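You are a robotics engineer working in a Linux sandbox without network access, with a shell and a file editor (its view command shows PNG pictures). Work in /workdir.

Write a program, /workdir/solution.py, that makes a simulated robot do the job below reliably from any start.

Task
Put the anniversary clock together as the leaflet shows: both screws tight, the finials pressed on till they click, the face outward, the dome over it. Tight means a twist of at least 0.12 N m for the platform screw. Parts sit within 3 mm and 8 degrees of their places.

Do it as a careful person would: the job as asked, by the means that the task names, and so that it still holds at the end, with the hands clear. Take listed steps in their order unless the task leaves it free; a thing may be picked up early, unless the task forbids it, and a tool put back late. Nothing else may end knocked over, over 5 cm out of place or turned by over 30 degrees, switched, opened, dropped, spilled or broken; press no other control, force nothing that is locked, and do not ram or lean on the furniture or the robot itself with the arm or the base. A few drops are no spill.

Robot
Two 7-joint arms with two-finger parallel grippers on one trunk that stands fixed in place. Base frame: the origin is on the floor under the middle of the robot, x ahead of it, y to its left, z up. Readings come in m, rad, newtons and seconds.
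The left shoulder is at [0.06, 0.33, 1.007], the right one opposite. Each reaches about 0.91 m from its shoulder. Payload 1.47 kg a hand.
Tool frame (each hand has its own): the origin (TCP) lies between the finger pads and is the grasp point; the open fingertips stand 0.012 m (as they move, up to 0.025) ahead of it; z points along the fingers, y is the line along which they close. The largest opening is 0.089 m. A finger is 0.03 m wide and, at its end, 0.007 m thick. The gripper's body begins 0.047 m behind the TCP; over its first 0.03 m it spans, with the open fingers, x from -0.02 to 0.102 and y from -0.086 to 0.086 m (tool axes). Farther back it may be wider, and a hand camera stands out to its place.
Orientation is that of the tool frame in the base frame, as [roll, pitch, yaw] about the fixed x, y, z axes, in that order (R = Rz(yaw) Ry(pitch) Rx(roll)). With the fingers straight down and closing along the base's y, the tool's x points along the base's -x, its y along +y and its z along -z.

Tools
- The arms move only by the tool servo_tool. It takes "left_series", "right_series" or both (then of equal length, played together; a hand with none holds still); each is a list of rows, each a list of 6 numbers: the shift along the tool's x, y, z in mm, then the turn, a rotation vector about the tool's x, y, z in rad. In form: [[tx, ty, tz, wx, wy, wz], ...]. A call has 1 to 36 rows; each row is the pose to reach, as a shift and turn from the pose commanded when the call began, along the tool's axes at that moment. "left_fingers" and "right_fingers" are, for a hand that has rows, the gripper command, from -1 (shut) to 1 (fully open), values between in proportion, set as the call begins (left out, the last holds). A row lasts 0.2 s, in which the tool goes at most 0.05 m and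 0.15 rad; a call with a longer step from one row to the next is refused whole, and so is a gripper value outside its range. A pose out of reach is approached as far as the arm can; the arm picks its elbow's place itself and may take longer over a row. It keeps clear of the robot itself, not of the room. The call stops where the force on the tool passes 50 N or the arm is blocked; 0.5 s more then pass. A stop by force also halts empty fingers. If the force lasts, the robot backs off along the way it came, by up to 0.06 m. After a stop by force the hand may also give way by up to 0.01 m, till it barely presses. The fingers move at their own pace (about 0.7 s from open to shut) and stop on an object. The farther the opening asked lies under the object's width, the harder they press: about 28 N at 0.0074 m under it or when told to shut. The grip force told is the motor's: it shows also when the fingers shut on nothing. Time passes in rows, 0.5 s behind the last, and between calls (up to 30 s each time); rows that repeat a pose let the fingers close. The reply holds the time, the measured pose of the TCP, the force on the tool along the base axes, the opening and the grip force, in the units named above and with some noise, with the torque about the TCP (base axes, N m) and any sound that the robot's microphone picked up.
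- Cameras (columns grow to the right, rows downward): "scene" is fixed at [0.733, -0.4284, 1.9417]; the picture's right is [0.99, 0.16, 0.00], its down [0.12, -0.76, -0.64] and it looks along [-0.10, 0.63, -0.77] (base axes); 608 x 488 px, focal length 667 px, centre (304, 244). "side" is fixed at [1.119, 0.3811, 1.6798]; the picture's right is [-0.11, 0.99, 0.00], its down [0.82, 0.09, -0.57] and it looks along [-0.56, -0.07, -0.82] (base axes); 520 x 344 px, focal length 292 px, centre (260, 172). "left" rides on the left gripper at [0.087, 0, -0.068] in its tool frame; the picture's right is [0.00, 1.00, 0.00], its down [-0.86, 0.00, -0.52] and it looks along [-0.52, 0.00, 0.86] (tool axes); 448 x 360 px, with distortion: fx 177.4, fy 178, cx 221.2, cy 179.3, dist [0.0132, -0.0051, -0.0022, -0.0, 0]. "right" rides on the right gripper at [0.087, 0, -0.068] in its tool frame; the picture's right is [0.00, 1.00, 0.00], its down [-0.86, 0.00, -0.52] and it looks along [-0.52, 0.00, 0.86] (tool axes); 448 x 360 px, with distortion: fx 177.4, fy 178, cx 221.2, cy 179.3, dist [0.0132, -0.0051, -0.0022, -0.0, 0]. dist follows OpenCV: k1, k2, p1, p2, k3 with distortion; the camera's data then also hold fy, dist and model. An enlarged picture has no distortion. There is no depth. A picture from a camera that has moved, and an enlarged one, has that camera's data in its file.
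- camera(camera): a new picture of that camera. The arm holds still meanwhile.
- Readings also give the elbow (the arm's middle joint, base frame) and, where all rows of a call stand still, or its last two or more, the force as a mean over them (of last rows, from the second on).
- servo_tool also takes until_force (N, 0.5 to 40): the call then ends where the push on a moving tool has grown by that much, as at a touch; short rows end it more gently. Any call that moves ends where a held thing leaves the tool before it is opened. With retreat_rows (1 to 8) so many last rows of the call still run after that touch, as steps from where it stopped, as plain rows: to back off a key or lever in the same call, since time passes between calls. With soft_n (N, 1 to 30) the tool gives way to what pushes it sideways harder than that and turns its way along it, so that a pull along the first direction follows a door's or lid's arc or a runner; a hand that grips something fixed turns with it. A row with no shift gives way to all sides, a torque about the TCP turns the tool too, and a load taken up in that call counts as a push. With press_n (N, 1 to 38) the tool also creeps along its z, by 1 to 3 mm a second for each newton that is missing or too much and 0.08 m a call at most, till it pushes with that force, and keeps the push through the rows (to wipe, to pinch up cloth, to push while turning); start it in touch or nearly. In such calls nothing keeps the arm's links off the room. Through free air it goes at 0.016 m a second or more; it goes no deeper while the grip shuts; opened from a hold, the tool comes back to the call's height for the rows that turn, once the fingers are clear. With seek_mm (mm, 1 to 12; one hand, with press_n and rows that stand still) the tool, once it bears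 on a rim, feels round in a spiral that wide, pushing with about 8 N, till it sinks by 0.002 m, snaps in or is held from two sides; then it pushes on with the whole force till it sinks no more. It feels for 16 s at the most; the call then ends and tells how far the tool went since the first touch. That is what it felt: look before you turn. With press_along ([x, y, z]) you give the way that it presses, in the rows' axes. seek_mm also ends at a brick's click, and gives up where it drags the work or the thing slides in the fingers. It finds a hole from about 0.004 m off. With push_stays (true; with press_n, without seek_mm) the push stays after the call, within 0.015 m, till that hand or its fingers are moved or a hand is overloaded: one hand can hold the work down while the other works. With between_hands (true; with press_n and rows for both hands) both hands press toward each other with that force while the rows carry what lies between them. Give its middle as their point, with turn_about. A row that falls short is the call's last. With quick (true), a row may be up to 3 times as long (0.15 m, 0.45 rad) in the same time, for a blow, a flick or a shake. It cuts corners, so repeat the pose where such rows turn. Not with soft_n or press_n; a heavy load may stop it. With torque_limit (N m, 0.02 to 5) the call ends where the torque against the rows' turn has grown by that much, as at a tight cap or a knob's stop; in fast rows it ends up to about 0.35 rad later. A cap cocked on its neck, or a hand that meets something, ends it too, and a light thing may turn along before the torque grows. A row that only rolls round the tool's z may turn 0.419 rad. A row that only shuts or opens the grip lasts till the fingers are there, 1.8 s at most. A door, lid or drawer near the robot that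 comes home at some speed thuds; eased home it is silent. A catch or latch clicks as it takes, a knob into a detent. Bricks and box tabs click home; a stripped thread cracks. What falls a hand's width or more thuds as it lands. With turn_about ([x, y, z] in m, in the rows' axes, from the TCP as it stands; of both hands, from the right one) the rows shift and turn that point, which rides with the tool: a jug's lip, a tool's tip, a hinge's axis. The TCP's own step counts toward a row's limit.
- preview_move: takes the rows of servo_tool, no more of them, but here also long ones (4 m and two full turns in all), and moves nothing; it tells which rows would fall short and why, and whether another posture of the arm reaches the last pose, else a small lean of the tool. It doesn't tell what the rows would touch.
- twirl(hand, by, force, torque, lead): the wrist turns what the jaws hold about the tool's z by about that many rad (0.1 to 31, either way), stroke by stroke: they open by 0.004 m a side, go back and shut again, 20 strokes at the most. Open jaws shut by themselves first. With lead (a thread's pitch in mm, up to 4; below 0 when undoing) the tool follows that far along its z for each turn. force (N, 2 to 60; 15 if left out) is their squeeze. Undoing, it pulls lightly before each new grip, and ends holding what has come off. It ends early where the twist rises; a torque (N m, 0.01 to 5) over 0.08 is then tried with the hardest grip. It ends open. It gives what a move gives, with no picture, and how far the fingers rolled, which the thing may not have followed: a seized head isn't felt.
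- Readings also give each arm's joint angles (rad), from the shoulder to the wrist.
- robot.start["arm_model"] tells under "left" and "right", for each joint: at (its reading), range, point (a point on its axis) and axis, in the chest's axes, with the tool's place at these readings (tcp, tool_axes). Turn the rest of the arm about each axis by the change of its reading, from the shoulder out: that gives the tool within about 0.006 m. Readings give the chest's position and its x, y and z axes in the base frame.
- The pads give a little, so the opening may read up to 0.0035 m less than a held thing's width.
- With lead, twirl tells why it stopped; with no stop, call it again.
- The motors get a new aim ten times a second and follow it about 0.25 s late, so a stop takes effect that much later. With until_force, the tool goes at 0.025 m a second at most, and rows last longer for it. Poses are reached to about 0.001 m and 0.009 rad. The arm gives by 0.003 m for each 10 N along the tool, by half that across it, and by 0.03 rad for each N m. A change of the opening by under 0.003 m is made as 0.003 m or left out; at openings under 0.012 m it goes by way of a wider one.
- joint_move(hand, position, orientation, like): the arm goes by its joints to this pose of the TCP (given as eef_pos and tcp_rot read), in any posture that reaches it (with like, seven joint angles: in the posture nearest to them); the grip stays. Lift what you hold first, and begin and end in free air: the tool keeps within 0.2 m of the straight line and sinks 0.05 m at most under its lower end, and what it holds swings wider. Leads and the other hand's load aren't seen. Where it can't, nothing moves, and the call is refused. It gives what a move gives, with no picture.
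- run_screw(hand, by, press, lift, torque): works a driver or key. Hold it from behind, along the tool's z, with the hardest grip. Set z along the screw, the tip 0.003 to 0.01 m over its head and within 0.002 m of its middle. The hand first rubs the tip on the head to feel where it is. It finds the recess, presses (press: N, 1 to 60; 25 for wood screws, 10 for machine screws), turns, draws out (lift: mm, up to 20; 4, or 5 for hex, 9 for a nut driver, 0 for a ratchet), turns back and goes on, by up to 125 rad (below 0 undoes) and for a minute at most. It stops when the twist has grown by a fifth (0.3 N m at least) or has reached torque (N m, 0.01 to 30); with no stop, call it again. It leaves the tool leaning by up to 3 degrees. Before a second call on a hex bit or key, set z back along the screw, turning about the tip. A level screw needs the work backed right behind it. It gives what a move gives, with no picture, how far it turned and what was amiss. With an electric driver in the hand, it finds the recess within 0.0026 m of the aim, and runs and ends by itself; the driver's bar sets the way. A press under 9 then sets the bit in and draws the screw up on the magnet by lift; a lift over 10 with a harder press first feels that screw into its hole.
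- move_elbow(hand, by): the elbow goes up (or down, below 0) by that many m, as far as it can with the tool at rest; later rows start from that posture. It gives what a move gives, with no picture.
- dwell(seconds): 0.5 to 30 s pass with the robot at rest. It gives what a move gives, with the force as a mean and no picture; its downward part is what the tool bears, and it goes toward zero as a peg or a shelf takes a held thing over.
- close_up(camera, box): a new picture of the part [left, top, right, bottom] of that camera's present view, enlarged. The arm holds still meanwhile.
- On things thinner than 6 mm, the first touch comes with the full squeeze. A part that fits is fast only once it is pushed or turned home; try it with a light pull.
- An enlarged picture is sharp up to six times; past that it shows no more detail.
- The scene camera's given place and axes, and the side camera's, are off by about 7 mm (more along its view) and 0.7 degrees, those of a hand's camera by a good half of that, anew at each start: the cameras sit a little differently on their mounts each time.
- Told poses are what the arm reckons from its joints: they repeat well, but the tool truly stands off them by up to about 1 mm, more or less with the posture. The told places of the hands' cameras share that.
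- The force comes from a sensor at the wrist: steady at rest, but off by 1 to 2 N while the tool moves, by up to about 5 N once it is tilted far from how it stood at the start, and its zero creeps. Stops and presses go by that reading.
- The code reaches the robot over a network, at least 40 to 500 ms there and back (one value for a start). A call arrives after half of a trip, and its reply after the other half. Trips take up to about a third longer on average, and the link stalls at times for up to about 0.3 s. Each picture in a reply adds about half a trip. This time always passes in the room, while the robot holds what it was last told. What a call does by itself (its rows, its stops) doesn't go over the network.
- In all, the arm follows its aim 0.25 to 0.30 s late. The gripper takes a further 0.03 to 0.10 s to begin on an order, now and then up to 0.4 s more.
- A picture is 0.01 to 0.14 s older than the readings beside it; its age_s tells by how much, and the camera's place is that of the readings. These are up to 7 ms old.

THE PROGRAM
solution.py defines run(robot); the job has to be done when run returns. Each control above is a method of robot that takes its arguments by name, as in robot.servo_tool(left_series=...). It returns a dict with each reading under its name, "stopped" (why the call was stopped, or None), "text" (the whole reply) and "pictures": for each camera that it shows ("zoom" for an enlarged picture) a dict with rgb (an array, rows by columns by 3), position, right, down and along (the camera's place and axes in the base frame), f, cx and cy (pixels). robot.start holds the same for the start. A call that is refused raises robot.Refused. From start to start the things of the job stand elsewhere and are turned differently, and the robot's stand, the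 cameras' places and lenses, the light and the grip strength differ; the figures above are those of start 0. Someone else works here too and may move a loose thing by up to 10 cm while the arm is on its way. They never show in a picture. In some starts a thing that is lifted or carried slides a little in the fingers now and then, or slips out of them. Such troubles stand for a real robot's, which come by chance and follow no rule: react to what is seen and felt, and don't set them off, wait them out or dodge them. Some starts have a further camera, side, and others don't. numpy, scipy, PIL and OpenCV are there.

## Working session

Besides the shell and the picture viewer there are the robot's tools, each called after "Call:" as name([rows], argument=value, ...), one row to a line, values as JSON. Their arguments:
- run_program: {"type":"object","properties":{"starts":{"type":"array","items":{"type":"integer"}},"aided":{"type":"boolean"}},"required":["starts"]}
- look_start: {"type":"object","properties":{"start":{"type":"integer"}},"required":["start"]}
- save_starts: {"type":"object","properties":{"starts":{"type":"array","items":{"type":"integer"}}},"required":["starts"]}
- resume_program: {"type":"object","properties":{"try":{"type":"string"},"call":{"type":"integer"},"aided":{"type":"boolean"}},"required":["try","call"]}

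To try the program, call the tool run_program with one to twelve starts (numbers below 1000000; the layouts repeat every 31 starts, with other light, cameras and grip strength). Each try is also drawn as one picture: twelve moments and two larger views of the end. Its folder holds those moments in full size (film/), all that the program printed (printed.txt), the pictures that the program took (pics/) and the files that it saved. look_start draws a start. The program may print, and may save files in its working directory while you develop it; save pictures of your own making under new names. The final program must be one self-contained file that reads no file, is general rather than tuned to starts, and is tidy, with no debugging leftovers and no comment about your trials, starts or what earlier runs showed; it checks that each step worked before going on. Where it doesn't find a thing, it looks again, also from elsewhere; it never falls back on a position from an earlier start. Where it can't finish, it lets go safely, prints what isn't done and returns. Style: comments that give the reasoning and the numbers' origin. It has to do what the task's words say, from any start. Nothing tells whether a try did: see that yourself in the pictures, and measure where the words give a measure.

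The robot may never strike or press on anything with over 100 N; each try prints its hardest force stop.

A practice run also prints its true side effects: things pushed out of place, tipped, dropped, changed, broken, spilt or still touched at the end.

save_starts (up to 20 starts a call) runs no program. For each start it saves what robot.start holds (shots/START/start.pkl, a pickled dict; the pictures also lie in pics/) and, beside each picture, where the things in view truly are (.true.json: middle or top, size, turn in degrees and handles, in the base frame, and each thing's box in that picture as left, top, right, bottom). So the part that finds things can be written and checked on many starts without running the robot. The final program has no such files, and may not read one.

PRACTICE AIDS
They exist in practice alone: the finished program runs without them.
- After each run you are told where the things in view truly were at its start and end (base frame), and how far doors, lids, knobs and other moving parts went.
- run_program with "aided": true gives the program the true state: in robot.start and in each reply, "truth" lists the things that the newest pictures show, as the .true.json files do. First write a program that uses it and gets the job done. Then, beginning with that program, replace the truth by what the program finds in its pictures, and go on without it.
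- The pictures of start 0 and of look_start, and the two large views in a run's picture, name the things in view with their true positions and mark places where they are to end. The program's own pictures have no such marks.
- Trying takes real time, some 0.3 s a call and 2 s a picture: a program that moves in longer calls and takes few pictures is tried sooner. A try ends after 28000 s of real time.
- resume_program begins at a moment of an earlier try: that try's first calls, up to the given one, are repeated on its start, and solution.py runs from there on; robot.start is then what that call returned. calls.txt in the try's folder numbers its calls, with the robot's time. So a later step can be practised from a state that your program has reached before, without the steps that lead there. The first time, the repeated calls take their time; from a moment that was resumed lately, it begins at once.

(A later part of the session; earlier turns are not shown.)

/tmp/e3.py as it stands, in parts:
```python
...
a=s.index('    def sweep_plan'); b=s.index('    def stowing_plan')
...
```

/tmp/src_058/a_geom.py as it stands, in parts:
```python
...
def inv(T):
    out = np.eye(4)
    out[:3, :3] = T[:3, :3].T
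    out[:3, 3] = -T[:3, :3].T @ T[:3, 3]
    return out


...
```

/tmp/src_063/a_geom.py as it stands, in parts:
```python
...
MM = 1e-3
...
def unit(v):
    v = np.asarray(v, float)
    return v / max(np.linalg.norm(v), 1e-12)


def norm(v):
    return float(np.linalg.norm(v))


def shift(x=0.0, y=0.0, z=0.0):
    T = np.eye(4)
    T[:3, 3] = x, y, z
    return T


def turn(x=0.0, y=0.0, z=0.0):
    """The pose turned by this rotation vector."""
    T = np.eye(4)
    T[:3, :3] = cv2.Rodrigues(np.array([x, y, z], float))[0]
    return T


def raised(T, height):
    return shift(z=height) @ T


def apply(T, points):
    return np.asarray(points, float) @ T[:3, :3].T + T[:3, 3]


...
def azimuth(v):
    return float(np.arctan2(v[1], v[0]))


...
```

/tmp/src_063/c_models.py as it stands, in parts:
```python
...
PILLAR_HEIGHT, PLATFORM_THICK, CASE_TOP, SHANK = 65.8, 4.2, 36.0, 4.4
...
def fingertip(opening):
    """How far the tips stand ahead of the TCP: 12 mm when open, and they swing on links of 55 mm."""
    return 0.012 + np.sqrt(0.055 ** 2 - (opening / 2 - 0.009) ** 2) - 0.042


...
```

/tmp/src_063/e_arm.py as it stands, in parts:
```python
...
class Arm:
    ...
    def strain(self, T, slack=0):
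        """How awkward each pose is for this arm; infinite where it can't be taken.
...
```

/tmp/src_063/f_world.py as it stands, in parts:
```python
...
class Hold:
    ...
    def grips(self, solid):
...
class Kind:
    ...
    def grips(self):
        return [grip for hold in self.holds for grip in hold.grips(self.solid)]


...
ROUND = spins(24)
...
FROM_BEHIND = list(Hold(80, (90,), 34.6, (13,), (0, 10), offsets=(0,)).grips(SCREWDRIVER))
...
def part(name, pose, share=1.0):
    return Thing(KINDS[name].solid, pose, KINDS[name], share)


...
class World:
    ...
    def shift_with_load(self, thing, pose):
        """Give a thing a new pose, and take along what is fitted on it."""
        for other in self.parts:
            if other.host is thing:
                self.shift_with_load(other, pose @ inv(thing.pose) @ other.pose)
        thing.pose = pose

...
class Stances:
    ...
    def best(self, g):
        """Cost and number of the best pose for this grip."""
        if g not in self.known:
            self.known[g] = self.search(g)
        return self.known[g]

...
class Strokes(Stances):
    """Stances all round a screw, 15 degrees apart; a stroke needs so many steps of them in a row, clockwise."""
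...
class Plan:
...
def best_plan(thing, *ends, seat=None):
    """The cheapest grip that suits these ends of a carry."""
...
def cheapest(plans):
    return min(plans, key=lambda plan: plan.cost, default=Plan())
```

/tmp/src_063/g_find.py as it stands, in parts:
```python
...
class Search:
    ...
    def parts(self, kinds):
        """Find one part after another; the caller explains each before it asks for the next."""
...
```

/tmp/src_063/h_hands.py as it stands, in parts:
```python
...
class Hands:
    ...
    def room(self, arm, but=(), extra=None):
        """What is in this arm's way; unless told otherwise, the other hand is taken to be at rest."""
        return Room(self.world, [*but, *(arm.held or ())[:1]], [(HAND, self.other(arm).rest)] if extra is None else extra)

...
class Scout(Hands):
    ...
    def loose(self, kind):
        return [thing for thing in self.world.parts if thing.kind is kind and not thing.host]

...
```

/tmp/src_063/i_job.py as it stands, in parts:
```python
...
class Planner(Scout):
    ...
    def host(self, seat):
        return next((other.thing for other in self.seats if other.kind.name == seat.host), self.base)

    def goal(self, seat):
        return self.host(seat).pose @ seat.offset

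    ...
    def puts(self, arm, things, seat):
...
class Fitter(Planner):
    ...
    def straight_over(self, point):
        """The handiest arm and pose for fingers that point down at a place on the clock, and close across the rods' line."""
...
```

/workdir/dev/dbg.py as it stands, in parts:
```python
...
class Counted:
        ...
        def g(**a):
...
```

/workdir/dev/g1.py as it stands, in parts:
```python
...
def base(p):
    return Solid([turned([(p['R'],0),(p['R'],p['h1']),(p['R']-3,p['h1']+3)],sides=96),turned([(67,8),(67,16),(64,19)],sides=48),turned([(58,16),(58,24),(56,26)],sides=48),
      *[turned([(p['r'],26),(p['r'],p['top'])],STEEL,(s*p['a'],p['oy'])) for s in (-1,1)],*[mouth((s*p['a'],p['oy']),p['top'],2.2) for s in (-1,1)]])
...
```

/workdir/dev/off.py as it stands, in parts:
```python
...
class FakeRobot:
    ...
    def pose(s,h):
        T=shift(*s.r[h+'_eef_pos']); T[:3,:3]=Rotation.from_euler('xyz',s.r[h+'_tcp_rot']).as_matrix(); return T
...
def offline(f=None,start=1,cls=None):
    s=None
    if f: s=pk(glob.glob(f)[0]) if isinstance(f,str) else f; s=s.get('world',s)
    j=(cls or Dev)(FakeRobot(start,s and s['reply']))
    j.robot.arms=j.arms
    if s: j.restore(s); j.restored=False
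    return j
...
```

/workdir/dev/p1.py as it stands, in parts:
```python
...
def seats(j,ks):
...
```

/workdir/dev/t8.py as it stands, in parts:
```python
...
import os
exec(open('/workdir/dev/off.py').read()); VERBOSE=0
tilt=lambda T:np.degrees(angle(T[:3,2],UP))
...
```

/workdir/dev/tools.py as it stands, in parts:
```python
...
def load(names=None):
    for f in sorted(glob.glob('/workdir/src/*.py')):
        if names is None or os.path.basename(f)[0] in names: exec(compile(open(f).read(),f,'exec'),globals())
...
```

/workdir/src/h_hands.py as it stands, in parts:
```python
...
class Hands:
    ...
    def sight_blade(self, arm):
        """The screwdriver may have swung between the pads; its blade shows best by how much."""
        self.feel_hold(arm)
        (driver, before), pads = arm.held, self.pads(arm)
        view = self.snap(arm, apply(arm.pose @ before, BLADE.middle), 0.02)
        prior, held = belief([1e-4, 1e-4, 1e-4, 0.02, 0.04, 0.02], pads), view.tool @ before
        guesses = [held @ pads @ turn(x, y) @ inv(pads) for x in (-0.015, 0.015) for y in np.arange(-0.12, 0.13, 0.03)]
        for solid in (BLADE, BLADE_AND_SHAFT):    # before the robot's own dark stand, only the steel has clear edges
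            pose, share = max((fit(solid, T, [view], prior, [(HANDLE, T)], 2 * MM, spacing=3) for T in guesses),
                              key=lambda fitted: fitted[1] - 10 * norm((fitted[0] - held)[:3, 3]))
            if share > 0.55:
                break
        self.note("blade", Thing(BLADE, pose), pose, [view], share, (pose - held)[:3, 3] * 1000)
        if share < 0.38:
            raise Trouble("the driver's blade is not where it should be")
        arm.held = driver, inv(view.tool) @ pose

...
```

```bash
cd /workdir; export OMP_NUM_THREADS=1 OPENBLAS_NUM_THREADS=1; sed -n 60,90p dev/t8.py; cat > /tmp/c10.py <<'E'
exec(open('/workdir/dev/off.py').read()); VERBOSE=0
def desc(g): 
    return 'l%.0f x%.0f d%.1f'%(np.degrees(np.arctan2(-g.pose[2,0],-g.pose[2,2])),*( (apply(inv(g.pose),g.point)[[0,2]]*[1,-1]+[0,fingertip(g.width)])*1000))
for f in sys.argv[1:]:
    j=offline(f,1); j.note=lambda *a:None
    for seat in [q for q in j.seats if q.kind.name=='weight' and not q.thing]:
      for rel in (0,.005,.008):
        seat.release=rel; seat.clear=.0133-rel
        for arm in j.arms:
            P=j.puts(arm,j.loose(seat.kind),seat); res=sorted([(P.best(g)[0]+gr.cost,g) for g,gr in enumerate(P.grips)])
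            print(' seat',(j.goal(seat)[:2,3]*1000).round(),rel,arm.name[0],'d%.0f'%(1000*norm((j.goal(seat)[:3,3]-arm.shoulder)[:2])),['%.1f '%c+desc(P.grips[g]) for c,g in res[:6] if np.isfinite(c)])
E
python /tmp/c10.py runs/063_start20/s0233_weight2.pkl runs/063_start26/s0234_weight2.pkl
```

```text
            th.pose=j.goal(seat); th.host=j.host(seat); seat.thing=th
def with_truth_rest(j,s):
    for p in j.world.parts:
        x=min([x for x in truth(s) if NAMES.get(x['name'])==p.kind.name],key=lambda x:norm(p.middle-x['centre']),default=None)
        if not x or p.solid is SCREWDRIVER or norm(p.middle-x['centre'])>.015: continue
        if p.kind.name=='screw' and x['tilt'] in(0,180): p.pose=shift(*x['centre'][:2],j.world.ground(x['centre']))@p.kind.rests[2*bool(x['tilt'])]
        elif x['tilt']==0: p.pose=upright(p.pose); p.pose=shift(*(np.array(x['centre'])-p.middle)*[0,0,1])@p.pose if p.kind.name in('face','platform') else p.pose
if __name__=='__main__':
  for s in map(int,sys.argv[1:]):
    j=offline('/workdir/dev/states/%d.pkl'%s,s,P); with_truth_rest(j,s); t0=time.time(); print(s,end=':'); sim(j); print('  %.0fs'%(time.time()-t0),flush=True)
 seat [697.  41.] 0 l d700 []
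 seat [697.  41.] 0 r d737 []
 seat [697.  41.] 0.005 l d700 []
 seat [697.  41.] 0.005 r d737 []
 seat [697.  41.] 0.008 l d700 ['2.1 l-8 x-12 d5.5', '2.2 l-8 x-12 d4.0']
 seat [697.  41.] 0.008 r d737 []
 seat [712.  69.] 0 l d702 []
 seat [712.  69.] 0 r d764 []
 seat [712.  69.] 0.005 l d702 []
 seat [712.  69.] 0.005 r d764 []
 seat [712.  69.] 0.008 l d702 ['2.2 l-8 x-12 d5.5', '2.4 l-8 x-12 d4.0']
 seat [712.  69.] 0.008 r d764 []
 seat [696.  24.] 0 l d705 []
 seat [696.  24.] 0 r d727 ['1.3 l-15 x12 d5.5', '1.4 l15 x-12 d5.5', '1.6 l-15 x11 d4.0', '1.6 l-30 x9 d4.0', '1.6 l15 x-12 d4.0', '1.8 l-30 x9 d5.5']
 seat [696.  24.] 0.005 l d705 []
 seat [696.  24.] 0.005 r d727 ['1.0 l-30 x9 d5.5', '1.2 l-30 x11 d5.5', '1.3 l-30 x9 d4.0', '1.3 l-15 x12 d5.5', '1.3 l15 x-12 d5.5', '1.4 l-30 x11 d4.0']
 seat [696.  24.] 0.008 l d705 []
 seat [696.  24.] 0.008 r d727 ['1.1 l-30 x9 d5.5', '1.2 l-30 x11 d5.5', '1.3 l-30 x9 d4.0', '1.3 l-15 x12 d5.5', '1.4 l15 x-12 d5.5', '1.5 l-30 x11 d4.0']
 seat [723.  39.] 0 l d724 []
 seat [723.  39.] 0 r d759 []
 seat [723.  39.] 0.005 l d724 []
 seat [723.  39.] 0.005 r d759 []
 seat [723.  39.] 0.008 l d724 []
 seat [723.  39.] 0.008 r d759 []
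```

View /workdir/runs/063_start26/film.png

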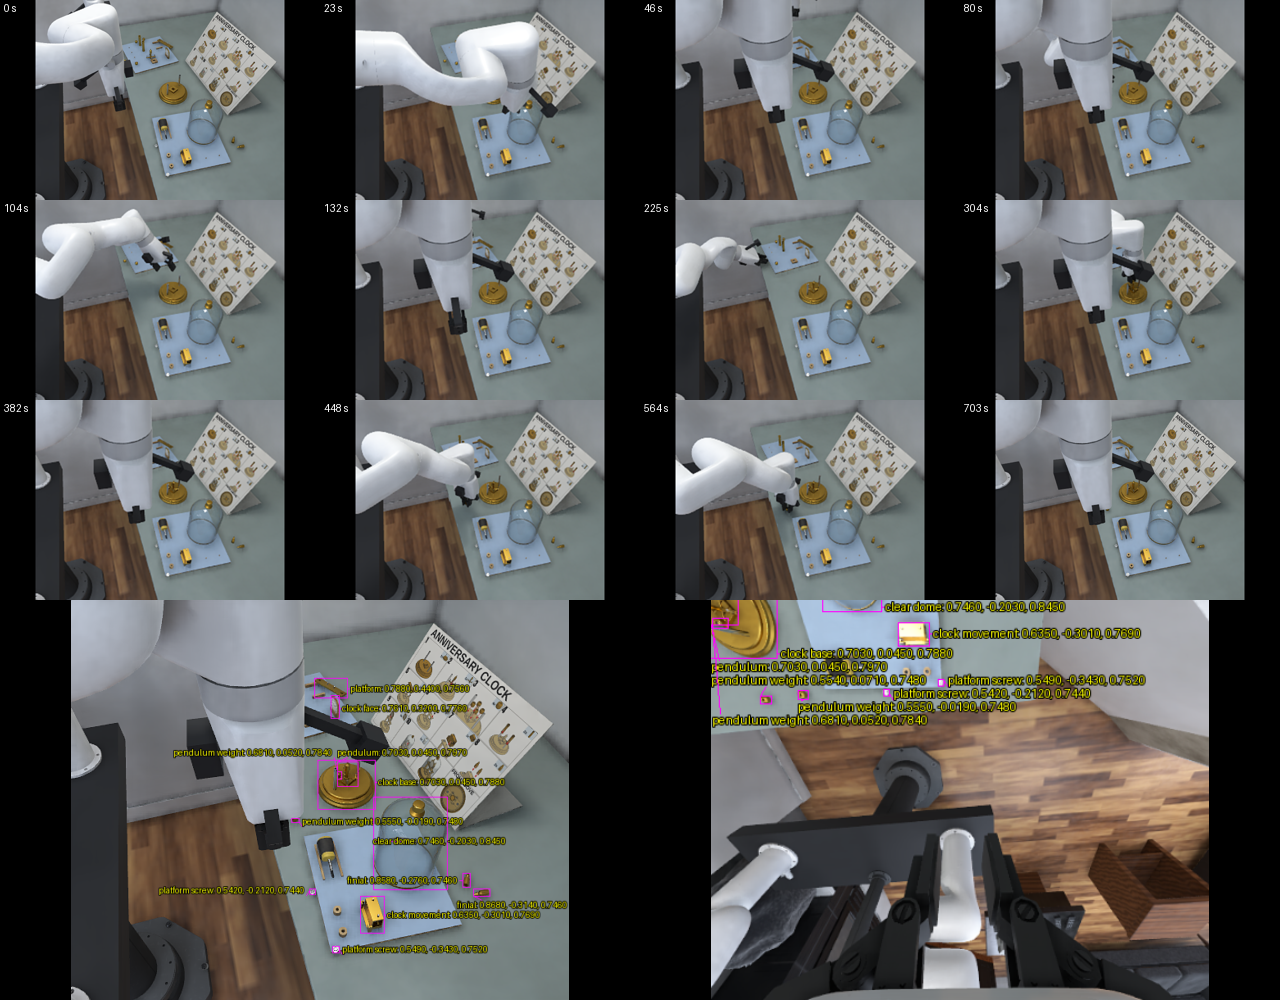

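```bash
cd /workdir; cat start0/pics/000_scene.json | head -30; python - <<'E'
import json,glob
for s in sorted(glob.glob('/workdir/shots/*'),key=lambda s:int(s.split('/')[-1])):
    for f in glob.glob(s+'/pics/*true.json'):
        d=json.load(open(f)); d=d if isinstance(d,list) else d.get('things',d)
        b=[x for x in d if x['name']=='clock base']
        if b: print(s.split('/')[-1],b[0] if s.endswith('/1') else [b[0][k] for k in b[0] if k in('centre','middle','yaw','turn')],end='; '); break
E
```

```text
{"position": [0.733, -0.4284, 1.9417], "right": [0.9872, 0.1596, 0.0], "down": [0.1232, -0.7623, -0.6354], "along": [-0.1014, 0.6273, -0.7722], "f": 667.3, "cx": 304.0, "cy": 244.0, "age_s": 0.077}0 [[0.452, 0.395, 0.788], -159.0]; 1 {'name': 'clock base', 'centre': [0.605, 0.03, 0.788], 'size': [0.142, 0.142, 0.096], 'yaw': 75.0, 'tilt': 0, 'foot_top_z': [0.74, 0.836], 'box': [244, 141, 280, 178]}; 2 [[0.605, 0.125, 0.788], -167.0]; 3 [[0.602, 0.036, 0.788], 95.0]; 4 [[0.669, 0.175, 0.788], 78.0]; 5 [[0.642, 0.078, 0.788], -54.0]; 6 [[0.684, 0.076, 0.788], 23.0]; 7 [[0.654, 0.115, 0.788], -79.0]; 8 [[0.643, 0.107, 0.788], 91.0]; 9 [[0.647, 0.076, 0.788], -40.0]; 10 [[0.597, 0.064, 0.788], -109.0]; 11 [[0.606, 0.07, 0.788], 94.0]; 12 [[0.656, 0.072, 0.788], 108.0]; 13 [[0.414, 0.444, 0.788], -156.0]; 14 [[0.642, 0.1, 0.788], -12.0]; 15 [[0.628, 0.097, 0.788], 85.0]; 16 [[0.671, 0.071, 0.788], -78.0]; 17 [[0.649, 0.085, 0.788], -135.0]; 18 [[0.425, 0.481, 0.788], -109.0]; 19 [[0.672, 0.095, 0.788], -2.0]; 
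```

```bash
cd /workdir; export OMP_NUM_THREADS=1 OPENBLAS_NUM_THREADS=1; cat > /tmp/c11.py <<'E'
exec(open('/workdir/dev/off.py').read()); VERBOSE=0
import warnings; warnings.simplefilter('ignore')
for d in map(float,sys.argv[1:]):
  for yaw in range(0,180,20):
    j=offline('/workdir/runs/063_start26/s0160_weight4.pkl',1); j.note=lambda *a:None
    L=j.arms[0]; u=unit((j.base.middle-L.shoulder)*[1,1,0]); p=L.shoulder+d*u; p[2]=j.base.pose[2,3]
    j.world.shift_with_load(j.base,shift(*p)@turn(z=azimuth(u)+np.radians(yaw))); out=[]
    j.world.parts=[t for t in j.world.parts if t.host or t is j.base or t.kind.name=='face']
    for seat in j.seats[1:]:
        if seat.kind.name=='movement':
            drv=part('screwdriver',np.eye(4))
            for q in j.screws: out.append('drv%.1f'%min(best_plan(None,Strokes(a,j.room(a),FROM_BEHIND,raised(j.goal(q),.006)@ROUND,.026,0)).cost for a in j.arms))
        best=Plan()
        for arm in j.arms:
            P=j.puts(arm,[],seat)
            if seat.kind.name=='weight': P.bound[[abs(g.pose[2,0])>.15 for g in P.grips]]=np.inf
            best=cheapest([best,best_plan(None,P)])
        out.append('%s%.1f'%(seat.kind.name[:2],best.cost))
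        if seat in j.screws: a,T=j.straight_over(apply(j.goal(seat),[0,0,SHANK*MM])); out.append('r%.1f'%a.strain(raised(T,.055),1))
        th=part(seat.kind.name,raised(best.put,-seat.release) if best.arm else j.goal(seat)); th.host=j.host(seat); seat.thing=th; j.world.parts.append(th)
    print(d,yaw,' '.join(out),flush=True)
E
(timeout 560 python /tmp/c11.py 0.66 0.68 0.70 > /tmp/o1.txt 2>&1 &  timeout 560 python /tmp/c11.py 0.645 0.67 0.69 > /tmp/o2.txt 2>&1; wait); sort -k1,1n -k2,2n /tmp/o1.txt /tmp/o2.txt
```

```text
0.645 0 we0.7 we0.8 we0.9 we0.9 pi0.1 pi0.6 pl0.0 sc1.3 r0.0 sc1.6 r0.3 drv0.1 drv0.5 mo0.0 fi0.3 fi0.2 fa0.7 do0.4
0.645 20 we0.8 we0.8 we0.8 we1.2 pi0.1 pi0.5 pl0.0 sc1.3 r0.0 sc1.6 r0.3 drv0.1 drv0.4 mo0.0 fi0.2 fi0.3 fa0.7 do0.4
0.645 40 we0.8 we0.7 we0.8 we1.5 pi0.2 pi0.5 pl0.1 sc1.3 r0.1 sc1.5 r0.2 drv0.1 drv0.3 mo0.1 fi0.2 fi0.3 fa0.8 do0.4
0.645 60 we0.8 we0.7 we0.8 we0.9 pi0.1 pi0.3 pl0.1 sc1.3 r0.1 sc1.3 r0.1 drv0.1 drv0.2 mo0.1 fi0.2 fi0.2 fa0.6 do0.4
0.645 80 we0.8 we0.7 we0.8 we1.6 pi0.2 pi0.2 pl0.1 sc1.3 r0.1 sc1.3 r0.1 drv0.1 drv0.2 mo0.1 fi0.2 fi0.2 fa0.6 do0.4
0.645 100 we0.9 we0.7 we0.8 we1.3 pi0.2 pi0.2 pl0.1 sc1.3 r0.1 sc1.3 r0.1 drv0.2 drv0.1 mo0.1 fi0.2 fi0.2 fa0.6 do0.4
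0.645 120 we0.9 we0.7 we0.8 we1.1 pi0.3 pi0.2 pl0.1 sc1.3 r0.1 sc1.3 r0.1 drv0.2 drv0.1 mo0.1 fi0.2 fi0.2 fa0.6 do0.4
0.645 140 we0.9 we0.7 we0.8 we0.9 pi0.5 pi0.2 pl0.1 sc1.5 r0.2 sc1.3 r0.1 drv0.3 drv0.1 mo0.1 fi0.3 fi0.2 fa0.8 do0.4
0.645 160 we0.9 we0.7 we0.8 we0.9 pi0.6 pi0.2 pl0.0 sc1.6 r0.3 sc1.3 r0.0 drv0.4 drv0.1 mo0.0 fi0.3 fi0.2 fa0.7 do0.4
0.66 0 we0.7 we0.9 we0.9 we1.0 pi0.1 pi1.3 pl0.0 sc1.3 r0.0 sc1.8 r0.5 drv0.1 drv0.6 mo0.0 fi0.5 fi0.2 fa0.8 do0.5
0.66 20 we0.8 we0.8 we0.8 we1.2 pi0.1 pi1.3 pl0.0 sc1.3 r0.0 sc1.8 r0.5 drv0.1 drv0.6 mo0.1 fi0.2 fi0.5 fa0.9 do0.5
0.66 40 we0.9 we0.7 we0.8 we1.1 pi0.2 pi1.3 pl0.1 sc1.3 r0.1 sc1.7 r0.4 drv0.1 drv0.5 mo0.1 fi0.2 fi0.4 fa0.9 do0.5
0.66 60 we0.9 we0.7 we0.8 we1.7 pi0.1 pi0.5 pl0.1 sc1.3 r0.1 sc1.5 r0.3 drv0.1 drv0.4 mo0.1 fi0.4 fi0.2 fa0.6 do0.5
0.66 80 we1.0 we0.7 we0.8 we1.8 pi0.2 pi0.4 pl0.1 sc1.3 r0.1 sc1.4 r0.2 drv0.2 drv0.2 mo0.1 fi0.3 fi0.3 fa0.6 do0.5
0.66 100 we1.0 we0.7 we0.8 we1.0 pi0.3 pi0.2 pl0.1 sc1.4 r0.2 sc1.3 r0.1 drv0.2 drv0.2 mo0.1 fi0.3 fi0.3 fa0.6 do0.5
0.66 120 we1.1 we0.7 we0.8 we0.9 pi0.5 pi0.2 pl0.1 sc1.5 r0.3 sc1.3 r0.1 drv0.4 drv0.1 mo0.1 fi0.2 fi0.4 fa0.6 do0.5
0.66 140 we1.1 we0.7 we0.8 we1.1 pi1.3 pi0.2 pl0.1 sc1.7 r0.4 sc1.3 r0.1 drv0.5 drv0.1 mo0.1 fi0.4 fi0.2 fa0.9 do0.5
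0.66 160 we1.1 we0.7 we0.8 we0.9 pi1.3 pi0.2 pl0.0 sc1.8 r0.5 sc1.3 r0.0 drv0.6 drv0.1 mo0.1 fi0.5 fi0.2 fa0.9 do0.5
0.67 0 we0.7 we1.0 we0.9 we1.1 pi0.1 pi1.3 pl0.1 sc1.3 r0.0 scinf rinf drv0.1 drvinf mo0.2 fi0.6 fi0.2 fa1.0 do0.5
0.67 20 we0.8 we0.8 we0.8 we1.3 pi0.1 pi1.3 pl0.1 sc1.3 r0.0 scinf rinf drv0.1 drvinf mo0.2 fi0.6 fi0.2 fa0.8 do0.5
0.67 40 we0.9 we0.7 we0.8 we1.2 pi0.2 pi1.3 pl0.1 sc1.3 r0.1 sc1.8 r0.5 drv0.1 drv0.6 mo0.2 fi0.2 fi0.5 fa0.9 do0.5
0.67 60 we1.0 we0.7 we0.8 we1.8 pi0.1 pi1.3 pl0.2 sc1.3 r0.1 sc1.6 r0.4 drv0.2 drv0.5 mo0.2 fi0.5 fi0.3 fa0.6 do0.5
0.67 80 we1.1 we0.7 we0.8 we1.9 pi0.3 pi0.5 pl0.2 sc1.3 r0.1 sc1.5 r0.3 drv0.2 drv0.4 mo0.3 fi0.5 fi0.4 fa0.6 do0.5
0.67 100 we1.2 we0.7 we0.8 we1.7 pi0.5 pi0.3 pl0.2 sc1.5 r0.3 sc1.3 r0.1 drv0.4 drv0.2 mo0.3 fi0.4 fi0.5 fa0.6 do0.5
0.67 120 we1.2 we0.7 we0.8 we1.8 pi1.3 pi0.2 pl0.2 sc1.6 r0.4 sc1.3 r0.1 drv0.5 drv0.2 mo0.2 fi0.3 fi0.5 fa0.6 do0.5
0.67 140 we1.2 we0.7 we0.8 we1.2 pi1.3 pi0.2 pl0.1 sc1.8 r0.5 sc1.3 r0.1 drv0.6 drv0.1 mo0.2 fi0.5 fi0.2 fa0.9 do0.5
0.67 160 we1.2 we0.7 we0.8 we0.9 pi1.3 pi0.2 pl0.1 scinf rinf sc1.3 r0.0 drvinf drv0.1 mo0.2 fi0.6 fi0.2 fa1.0 do0.5
0.68 0 we0.7 we1.2 we0.9 we1.1 pi0.1 pi1.3 pl0.2 sc1.3 r0.0 scinf rinf drv0.1 drvinf mo0.2 fi0.7 fi0.3 fa1.1 do0.5
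0.68 20 we0.8 we0.9 we0.8 we1.3 pi0.1 pi1.3 pl0.2 sc1.3 r0.0 scinf rinf drv0.1 drvinf mo0.3 fi0.8 fi0.3 fa0.9 do0.5
0.68 40 we1.0 we0.7 we0.8 weinf pi0.2 pi1.3 pl0.2 sc1.3 r0.1 scinf rinf drv0.1 drvinf mo0.3 fi0.4 fi0.7 fa0.9 do0.5
0.68 60 we1.1 we0.7 we0.8 weinf pi0.2 pi1.3 pl0.3 sc1.3 r0.1 sc1.8 r0.6 drv0.2 drv0.6 mo0.3 fi0.7 fi0.4 fa0.8 do0.5
0.68 80 we1.2 we0.7 we0.8 weinf pi0.4 pi1.3 pl0.3 sc1.4 r0.3 sc1.6 r0.4 drv0.3 drv0.5 mo0.4 fi0.6 fi0.5 fa0.7 do0.5
0.68 100 weinf we0.7 we0.8 we1.3 pi1.3 pi0.4 pl0.3 sc1.6 r0.4 sc1.4 r0.3 drv0.5 drv0.3 mo0.4 fi0.5 fi0.6 fa0.7 do0.5
0.68 120 weinf we0.7 we0.8 we1.2 pi1.3 pi0.3 pl0.3 sc1.8 r0.6 sc1.3 r0.1 drv0.6 drv0.2 mo0.3 fi0.4 fi0.8 fa0.8 do0.5
0.68 140 weinf we0.7 we0.8 we1.1 pi1.3 pi0.2 pl0.2 scinf rinf sc1.3 r0.1 drvinf drv0.1 mo0.3 fi0.8 fi0.4 fa0.9 do0.5
0.68 160 we1.3 we0.7 we0.9 we1.0 pi1.3 pi0.2 pl0.2 scinf rinf sc1.3 r0.0 drvinf drv0.1 mo0.3 fi0.7 fi0.3 fa1.1 do0.5
0.69 0 we0.8 we1.3 we0.9 we1.2 pi0.1 pi1.3 pl0.2 sc1.3 r0.0 scinf rinf drv0.1 drvinf mo0.2 fi0.7 fi0.4 fa1.6 do0.5
0.69 20 we0.9 we1.0 we0.8 weinf pi0.1 pi1.3 pl0.2 sc1.3 r0.0 scinf rinf drv0.2 drvinf mo0.3 fi0.4 fi0.8 fa1.2 do0.5
0.69 40 we1.1 we0.7 we0.8 weinf pi0.2 pi1.3 pl0.2 sc1.3 r0.1 scinf rinf drv0.2 drvinf mo0.3 fi0.5 fi0.7 fa1.0 do0.5
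0.69 60 we1.3 we0.7 we0.8 weinf pi0.4 pi1.3 pl0.3 sc1.4 r0.2 scinf rinf drv0.2 drvinf mo0.3 fi0.8 fi0.6 fa0.9 do0.5
0.69 80 weinf we0.7 we0.8 weinf pi0.5 pi1.3 pl0.4 sc1.6 r0.4 sc1.8 r0.5 drv0.4 drv0.6 mo0.5 fi0.8 fi0.7 fa0.8 do0.5
0.69 100 weinf we0.7 we0.8 weinf pi1.3 pi0.6 pl0.4 sc1.8 r0.5 sc1.6 r0.4 drv0.6 drv0.4 mo0.5 fi0.7 fi0.8 fa0.8 do0.5
0.69 120 weinf we0.7 we0.8 we1.9 pi1.3 pi0.4 pl0.3 scinf rinf sc1.4 r0.2 drvinf drv0.2 mo0.3 fi0.6 fi0.8 fa0.9 do0.5
0.69 140 weinf we0.7 we0.8 we1.8 pi1.3 pi0.3 pl0.2 scinf rinf sc1.3 r0.1 drvinf drv0.2 mo0.3 fi0.8 fi0.5 fa1.0 do0.5
0.69 160 weinf we0.7 we1.0 we1.1 pi1.3 pi0.2 pl0.2 scinf rinf sc1.3 r0.0 drvinf drv0.2 mo0.3 fi0.7 fi0.4 fa1.3 do0.5
0.7 0 we0.8 we3.5 we0.9 we1.4 pi0.2 pi1.3 pl0.2 sc1.3 r0.0 scinf rinf drv0.2 drvinf mo0.2 fi0.7 fi0.5 fa1.6 do0.5
0.7 20 we1.0 we1.1 we0.8 weinf pi0.3 pi1.3 pl0.2 sc1.3 r0.0 scinf rinf drv0.2 drvinf mo0.3 fi0.8 fi0.6 fa1.2 do0.5
0.7 40 we1.2 we0.8 we0.8 weinf pi0.4 pi1.3 pl0.2 sc1.4 r0.1 scinf rinf drv0.2 drvinf mo0.3 fi0.7 fi0.6 fa0.9 do0.5
0.7 60 weinf we0.7 we0.8 weinf pi0.5 pi1.3 pl0.3 sc1.5 r0.3 scinf rinf drv0.4 drvinf mo0.4 fi0.8 fi0.6 fa0.9 do0.5
0.7 80 weinf we0.7 we0.8 weinf pi1.3 pi1.3 pl0.4 sc1.7 r0.5 sc2.2 rinf drv0.5 drvinf mo0.5 fi0.8 fi0.8 fa0.8 do0.5
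0.7 100 weinf we0.7 we0.8 weinf pi1.3 pi1.3 pl0.5 sc2.2 rinf sc1.7 r0.5 drvinf drv0.5 mo0.6 fi0.8 fi0.8 fa0.8 do0.5
0.7 120 weinf we0.7 we0.8 weinf pi1.3 pi0.5 pl0.4 scinf rinf sc1.5 r0.3 drvinf drv0.4 mo0.4 fi0.8 fi0.8 fa0.9 do0.5
0.7 140 weinf we0.7 we0.9 we1.3 pi1.3 pi0.4 pl0.2 scinf rinf sc1.4 r0.1 drvinf drv0.2 mo0.3 fi0.8 fi0.6 fa1.2 do0.5
0.7 160 weinf we0.7 we1.0 we1.2 pi1.3 pi0.3 pl0.2 scinf rinf sc1.3 r0.0 drvinf drv0.2 mo0.3 fi0.7 fi0.6 fa1.4 do0.5
```

```bash
cd /workdir; wc -l src/*.py; grep -n "^class \|^    def \|^def " src/i_job.py src/h_hands.py
```

```text
   104 src/a_geom.py
    87 src/b_solid.py
   198 src/c_models.py
   242 src/d_vision.py
   233 src/e_arm.py
   516 src/f_world.py
   293 src/g_find.py
   621 src/h_hands.py
   815 src/i_job.py
  3109 total
src/i_job.py:6:class Seat:
src/i_job.py:9:    def __init__(self, name, host, place, entry, clear=None):
src/i_job.py:17:def leaflet_steps():
src/i_job.py:31:def laid_level(thing):
src/i_job.py:39:def grounded(solid, pose):
src/i_job.py:44:def topples(pose):
src/i_job.py:53:class Planner(Scout):
src/i_job.py:54:    def __init__(self, robot):
src/i_job.py:61:    def host(self, seat):
src/i_job.py:64:    def goal(self, seat):
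src/i_job.py:67:    def takes(self, arm, thing, grips, skew=0.0):
src/i_job.py:74:    def puts(self, arm, things, seat):
src/i_job.py:89:    def spots(self, thing, arms, away_from):
src/i_job.py:119:    def handier_rests(thing):
src/i_job.py:128:    def layings(self, arm, thing, grips, rests, fitter, away_from=(), onward=()):
src/i_job.py:161:    def staging_plan(self, arm, thing, fitter, away_from=(), onward=()):
src/i_job.py:179:    def rough_plan(self, arm, thing, fitter, away_from):
src/i_job.py:193:    def plan(self, arms, things, seats):
src/i_job.py:211:    def aside_plan(self, arms, thing, wanted):
src/i_job.py:216:    def hindrance(self, thing, planning, cost):
src/i_job.py:232:    def driver_plan(self, arms, driver):
src/i_job.py:248:    def sweep_plan(self, thing):
src/i_job.py:280:    def stowing_plan(self, arms, driver):
src/i_job.py:287:class Fitter(Planner):
src/i_job.py:290:    def take(self, things, planning, clearings=2):
src/i_job.py:314:    def sweep_out(self, thing):
src/i_job.py:325:    def lay_aside(self, arm):
src/i_job.py:334:    def free_hands(self):
src/i_job.py:348:    def bring(self, seats):
src/i_job.py:362:    def search_seats(self, seats):
src/i_job.py:380:    def fit_on_seat(self, thing, seat, views):
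src/i_job.py:387:    def glimpse(self, arm, point, radius):
src/i_job.py:392:    def measure_host(self, arm, seat):
src/i_job.py:403:    def follow(self, arm, thing, place, radius, doubt):
src/i_job.py:412:    def sight_mark(self, arm, seat):
src/i_job.py:426:    def aim_at(self, arm, seats):
src/i_job.py:435:    def straight_over(self, point):
src/i_job.py:444:    def sight_rods(self):
src/i_job.py:451:    def line_up(self, arm, goal):
src/i_job.py:462:    def insert(self, arm, seat):
src/i_job.py:499:    def centre_dome(self, arm, goal):
src/i_job.py:517:    def short_by(arm, tool):
src/i_job.py:520:    def lower(self, arm, seat, tool, may_correct=True):
src/i_job.py:554:    def swirl(self, arm, seat, tool, unloaded):
src/i_job.py:567:    def press_home(self, seat):
src/i_job.py:603:    def confirm(self, arm, seat):
src/i_job.py:624:    def stand(self, arm, seat, tool):
src/i_job.py:630:    def run_down(self, seat):
src/i_job.py:661:    def tighten(self):
src/i_job.py:668:    def stowed(self):
src/i_job.py:673:    def stow(self):
src/i_job.py:678:    def load_on_tip(arm):
src/i_job.py:683:    def feel_length(self, arm, seat, tool):
src/i_job.py:696:    def drive(self, arm, seat, start):
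src/i_job.py:724:    def stroke(self, arm, head, zero):
src/i_job.py:755:class Job(Fitter):
src/i_job.py:758:    def undone(self):
src/i_job.py:775:    def work(self):
src/i_job.py:802:    def finish(self):
src/i_job.py:812:def run(robot):
src/h_hands.py:3:class Hands:
src/h_hands.py:4:    def __init__(self, robot):
src/h_hands.py:13:    def room(self, arm, but=(), extra=None):
src/h_hands.py:17:    def other(self, arm):
src/h_hands.py:20:    def move(self, arm, *stations, **options):
src/h_hands.py:25:    def cross_over(self, arm, goal, *then, opening=None, gaps=(0.012, 0.004)):
src/h_hands.py:39:    def park(self, arm):
src/h_hands.py:43:    def travel(self, arm, goal, *then, opening=None):
src/h_hands.py:55:    def enlarged(self, arm, centre, half):
src/h_hands.py:70:    def view(self, arm, picture):
src/h_hands.py:75:    def snap(self, arm, point, radius):
src/h_hands.py:82:    def panorama(self, arm):
src/h_hands.py:95:    def vantage(self, arm, point, radius, earlier, barred, distance=None, slant=0.6, bearings=(0, -0.35), facing=UP):
src/h_hands.py:133:    def take_post(self, arm, point, radius, earlier, **wishes):
src/h_hands.py:141:    def look(self, arm, point, radius, earlier=(), **wishes):
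src/h_hands.py:145:    def refit(self, thing, views, prior=FREE, reach=3 * MM, pose=None):
src/h_hands.py:160:    def pick(self, plan, views):
src/h_hands.py:179:    def grasp(self, plan, pose):
src/h_hands.py:201:    def meeting(self, giver, plan):
src/h_hands.py:227:    def hand_over(self, giver):
src/h_hands.py:244:    def sight_offer(self, plan, pose):
src/h_hands.py:260:    def put_back(self, arm, look=True):
src/h_hands.py:266:    def resting_belief(pose):
src/h_hands.py:269:    def pads(self, arm):
src/h_hands.py:274:    def feel_hold(arm):
src/h_hands.py:281:    def in_hand(self, arm):
src/h_hands.py:304:    def sight_blade(self, arm):
src/h_hands.py:321:    def let_go(self, arm):
src/h_hands.py:327:    def set_down(self, arm, pose, look=True):
src/h_hands.py:343:    def note(self, *what):
src/h_hands.py:352:class Scout(Hands):
src/h_hands.py:353:    def __init__(self, robot):
src/h_hands.py:358:    def glance(self):
src/h_hands.py:371:    def settle_in(self):
src/h_hands.py:383:    def nearer_arm(self, point):
src/h_hands.py:386:    def sight_fingers(self, arm, opening):
src/h_hands.py:393:    def overview(self, afresh):
src/h_hands.py:408:    def measure_boards(self, views):
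src/h_hands.py:428:    def set_table(self, height, boards):
src/h_hands.py:433:    def sight_base(self, base):
src/h_hands.py:452:    def adopt_base(self, base):
src/h_hands.py:468:    def follow_base(self, pose, noise):
src/h_hands.py:474:    def survey(self, afresh=False):
src/h_hands.py:491:    def take_stock(self, views):
src/h_hands.py:519:    def enter(self, search, finds):
src/h_hands.py:524:    def missing(self):
src/h_hands.py:528:    def find_small_parts(self, search, screws):
src/h_hands.py:546:    def credit(self, thing):
src/h_hands.py:550:    def loose(self, kind):
src/h_hands.py:553:    def examine(self, arm, thing):
src/h_hands.py:569:    def spots_near(self, thing, views):
src/h_hands.py:577:    def likeliest_pose(self, thing, views):
```

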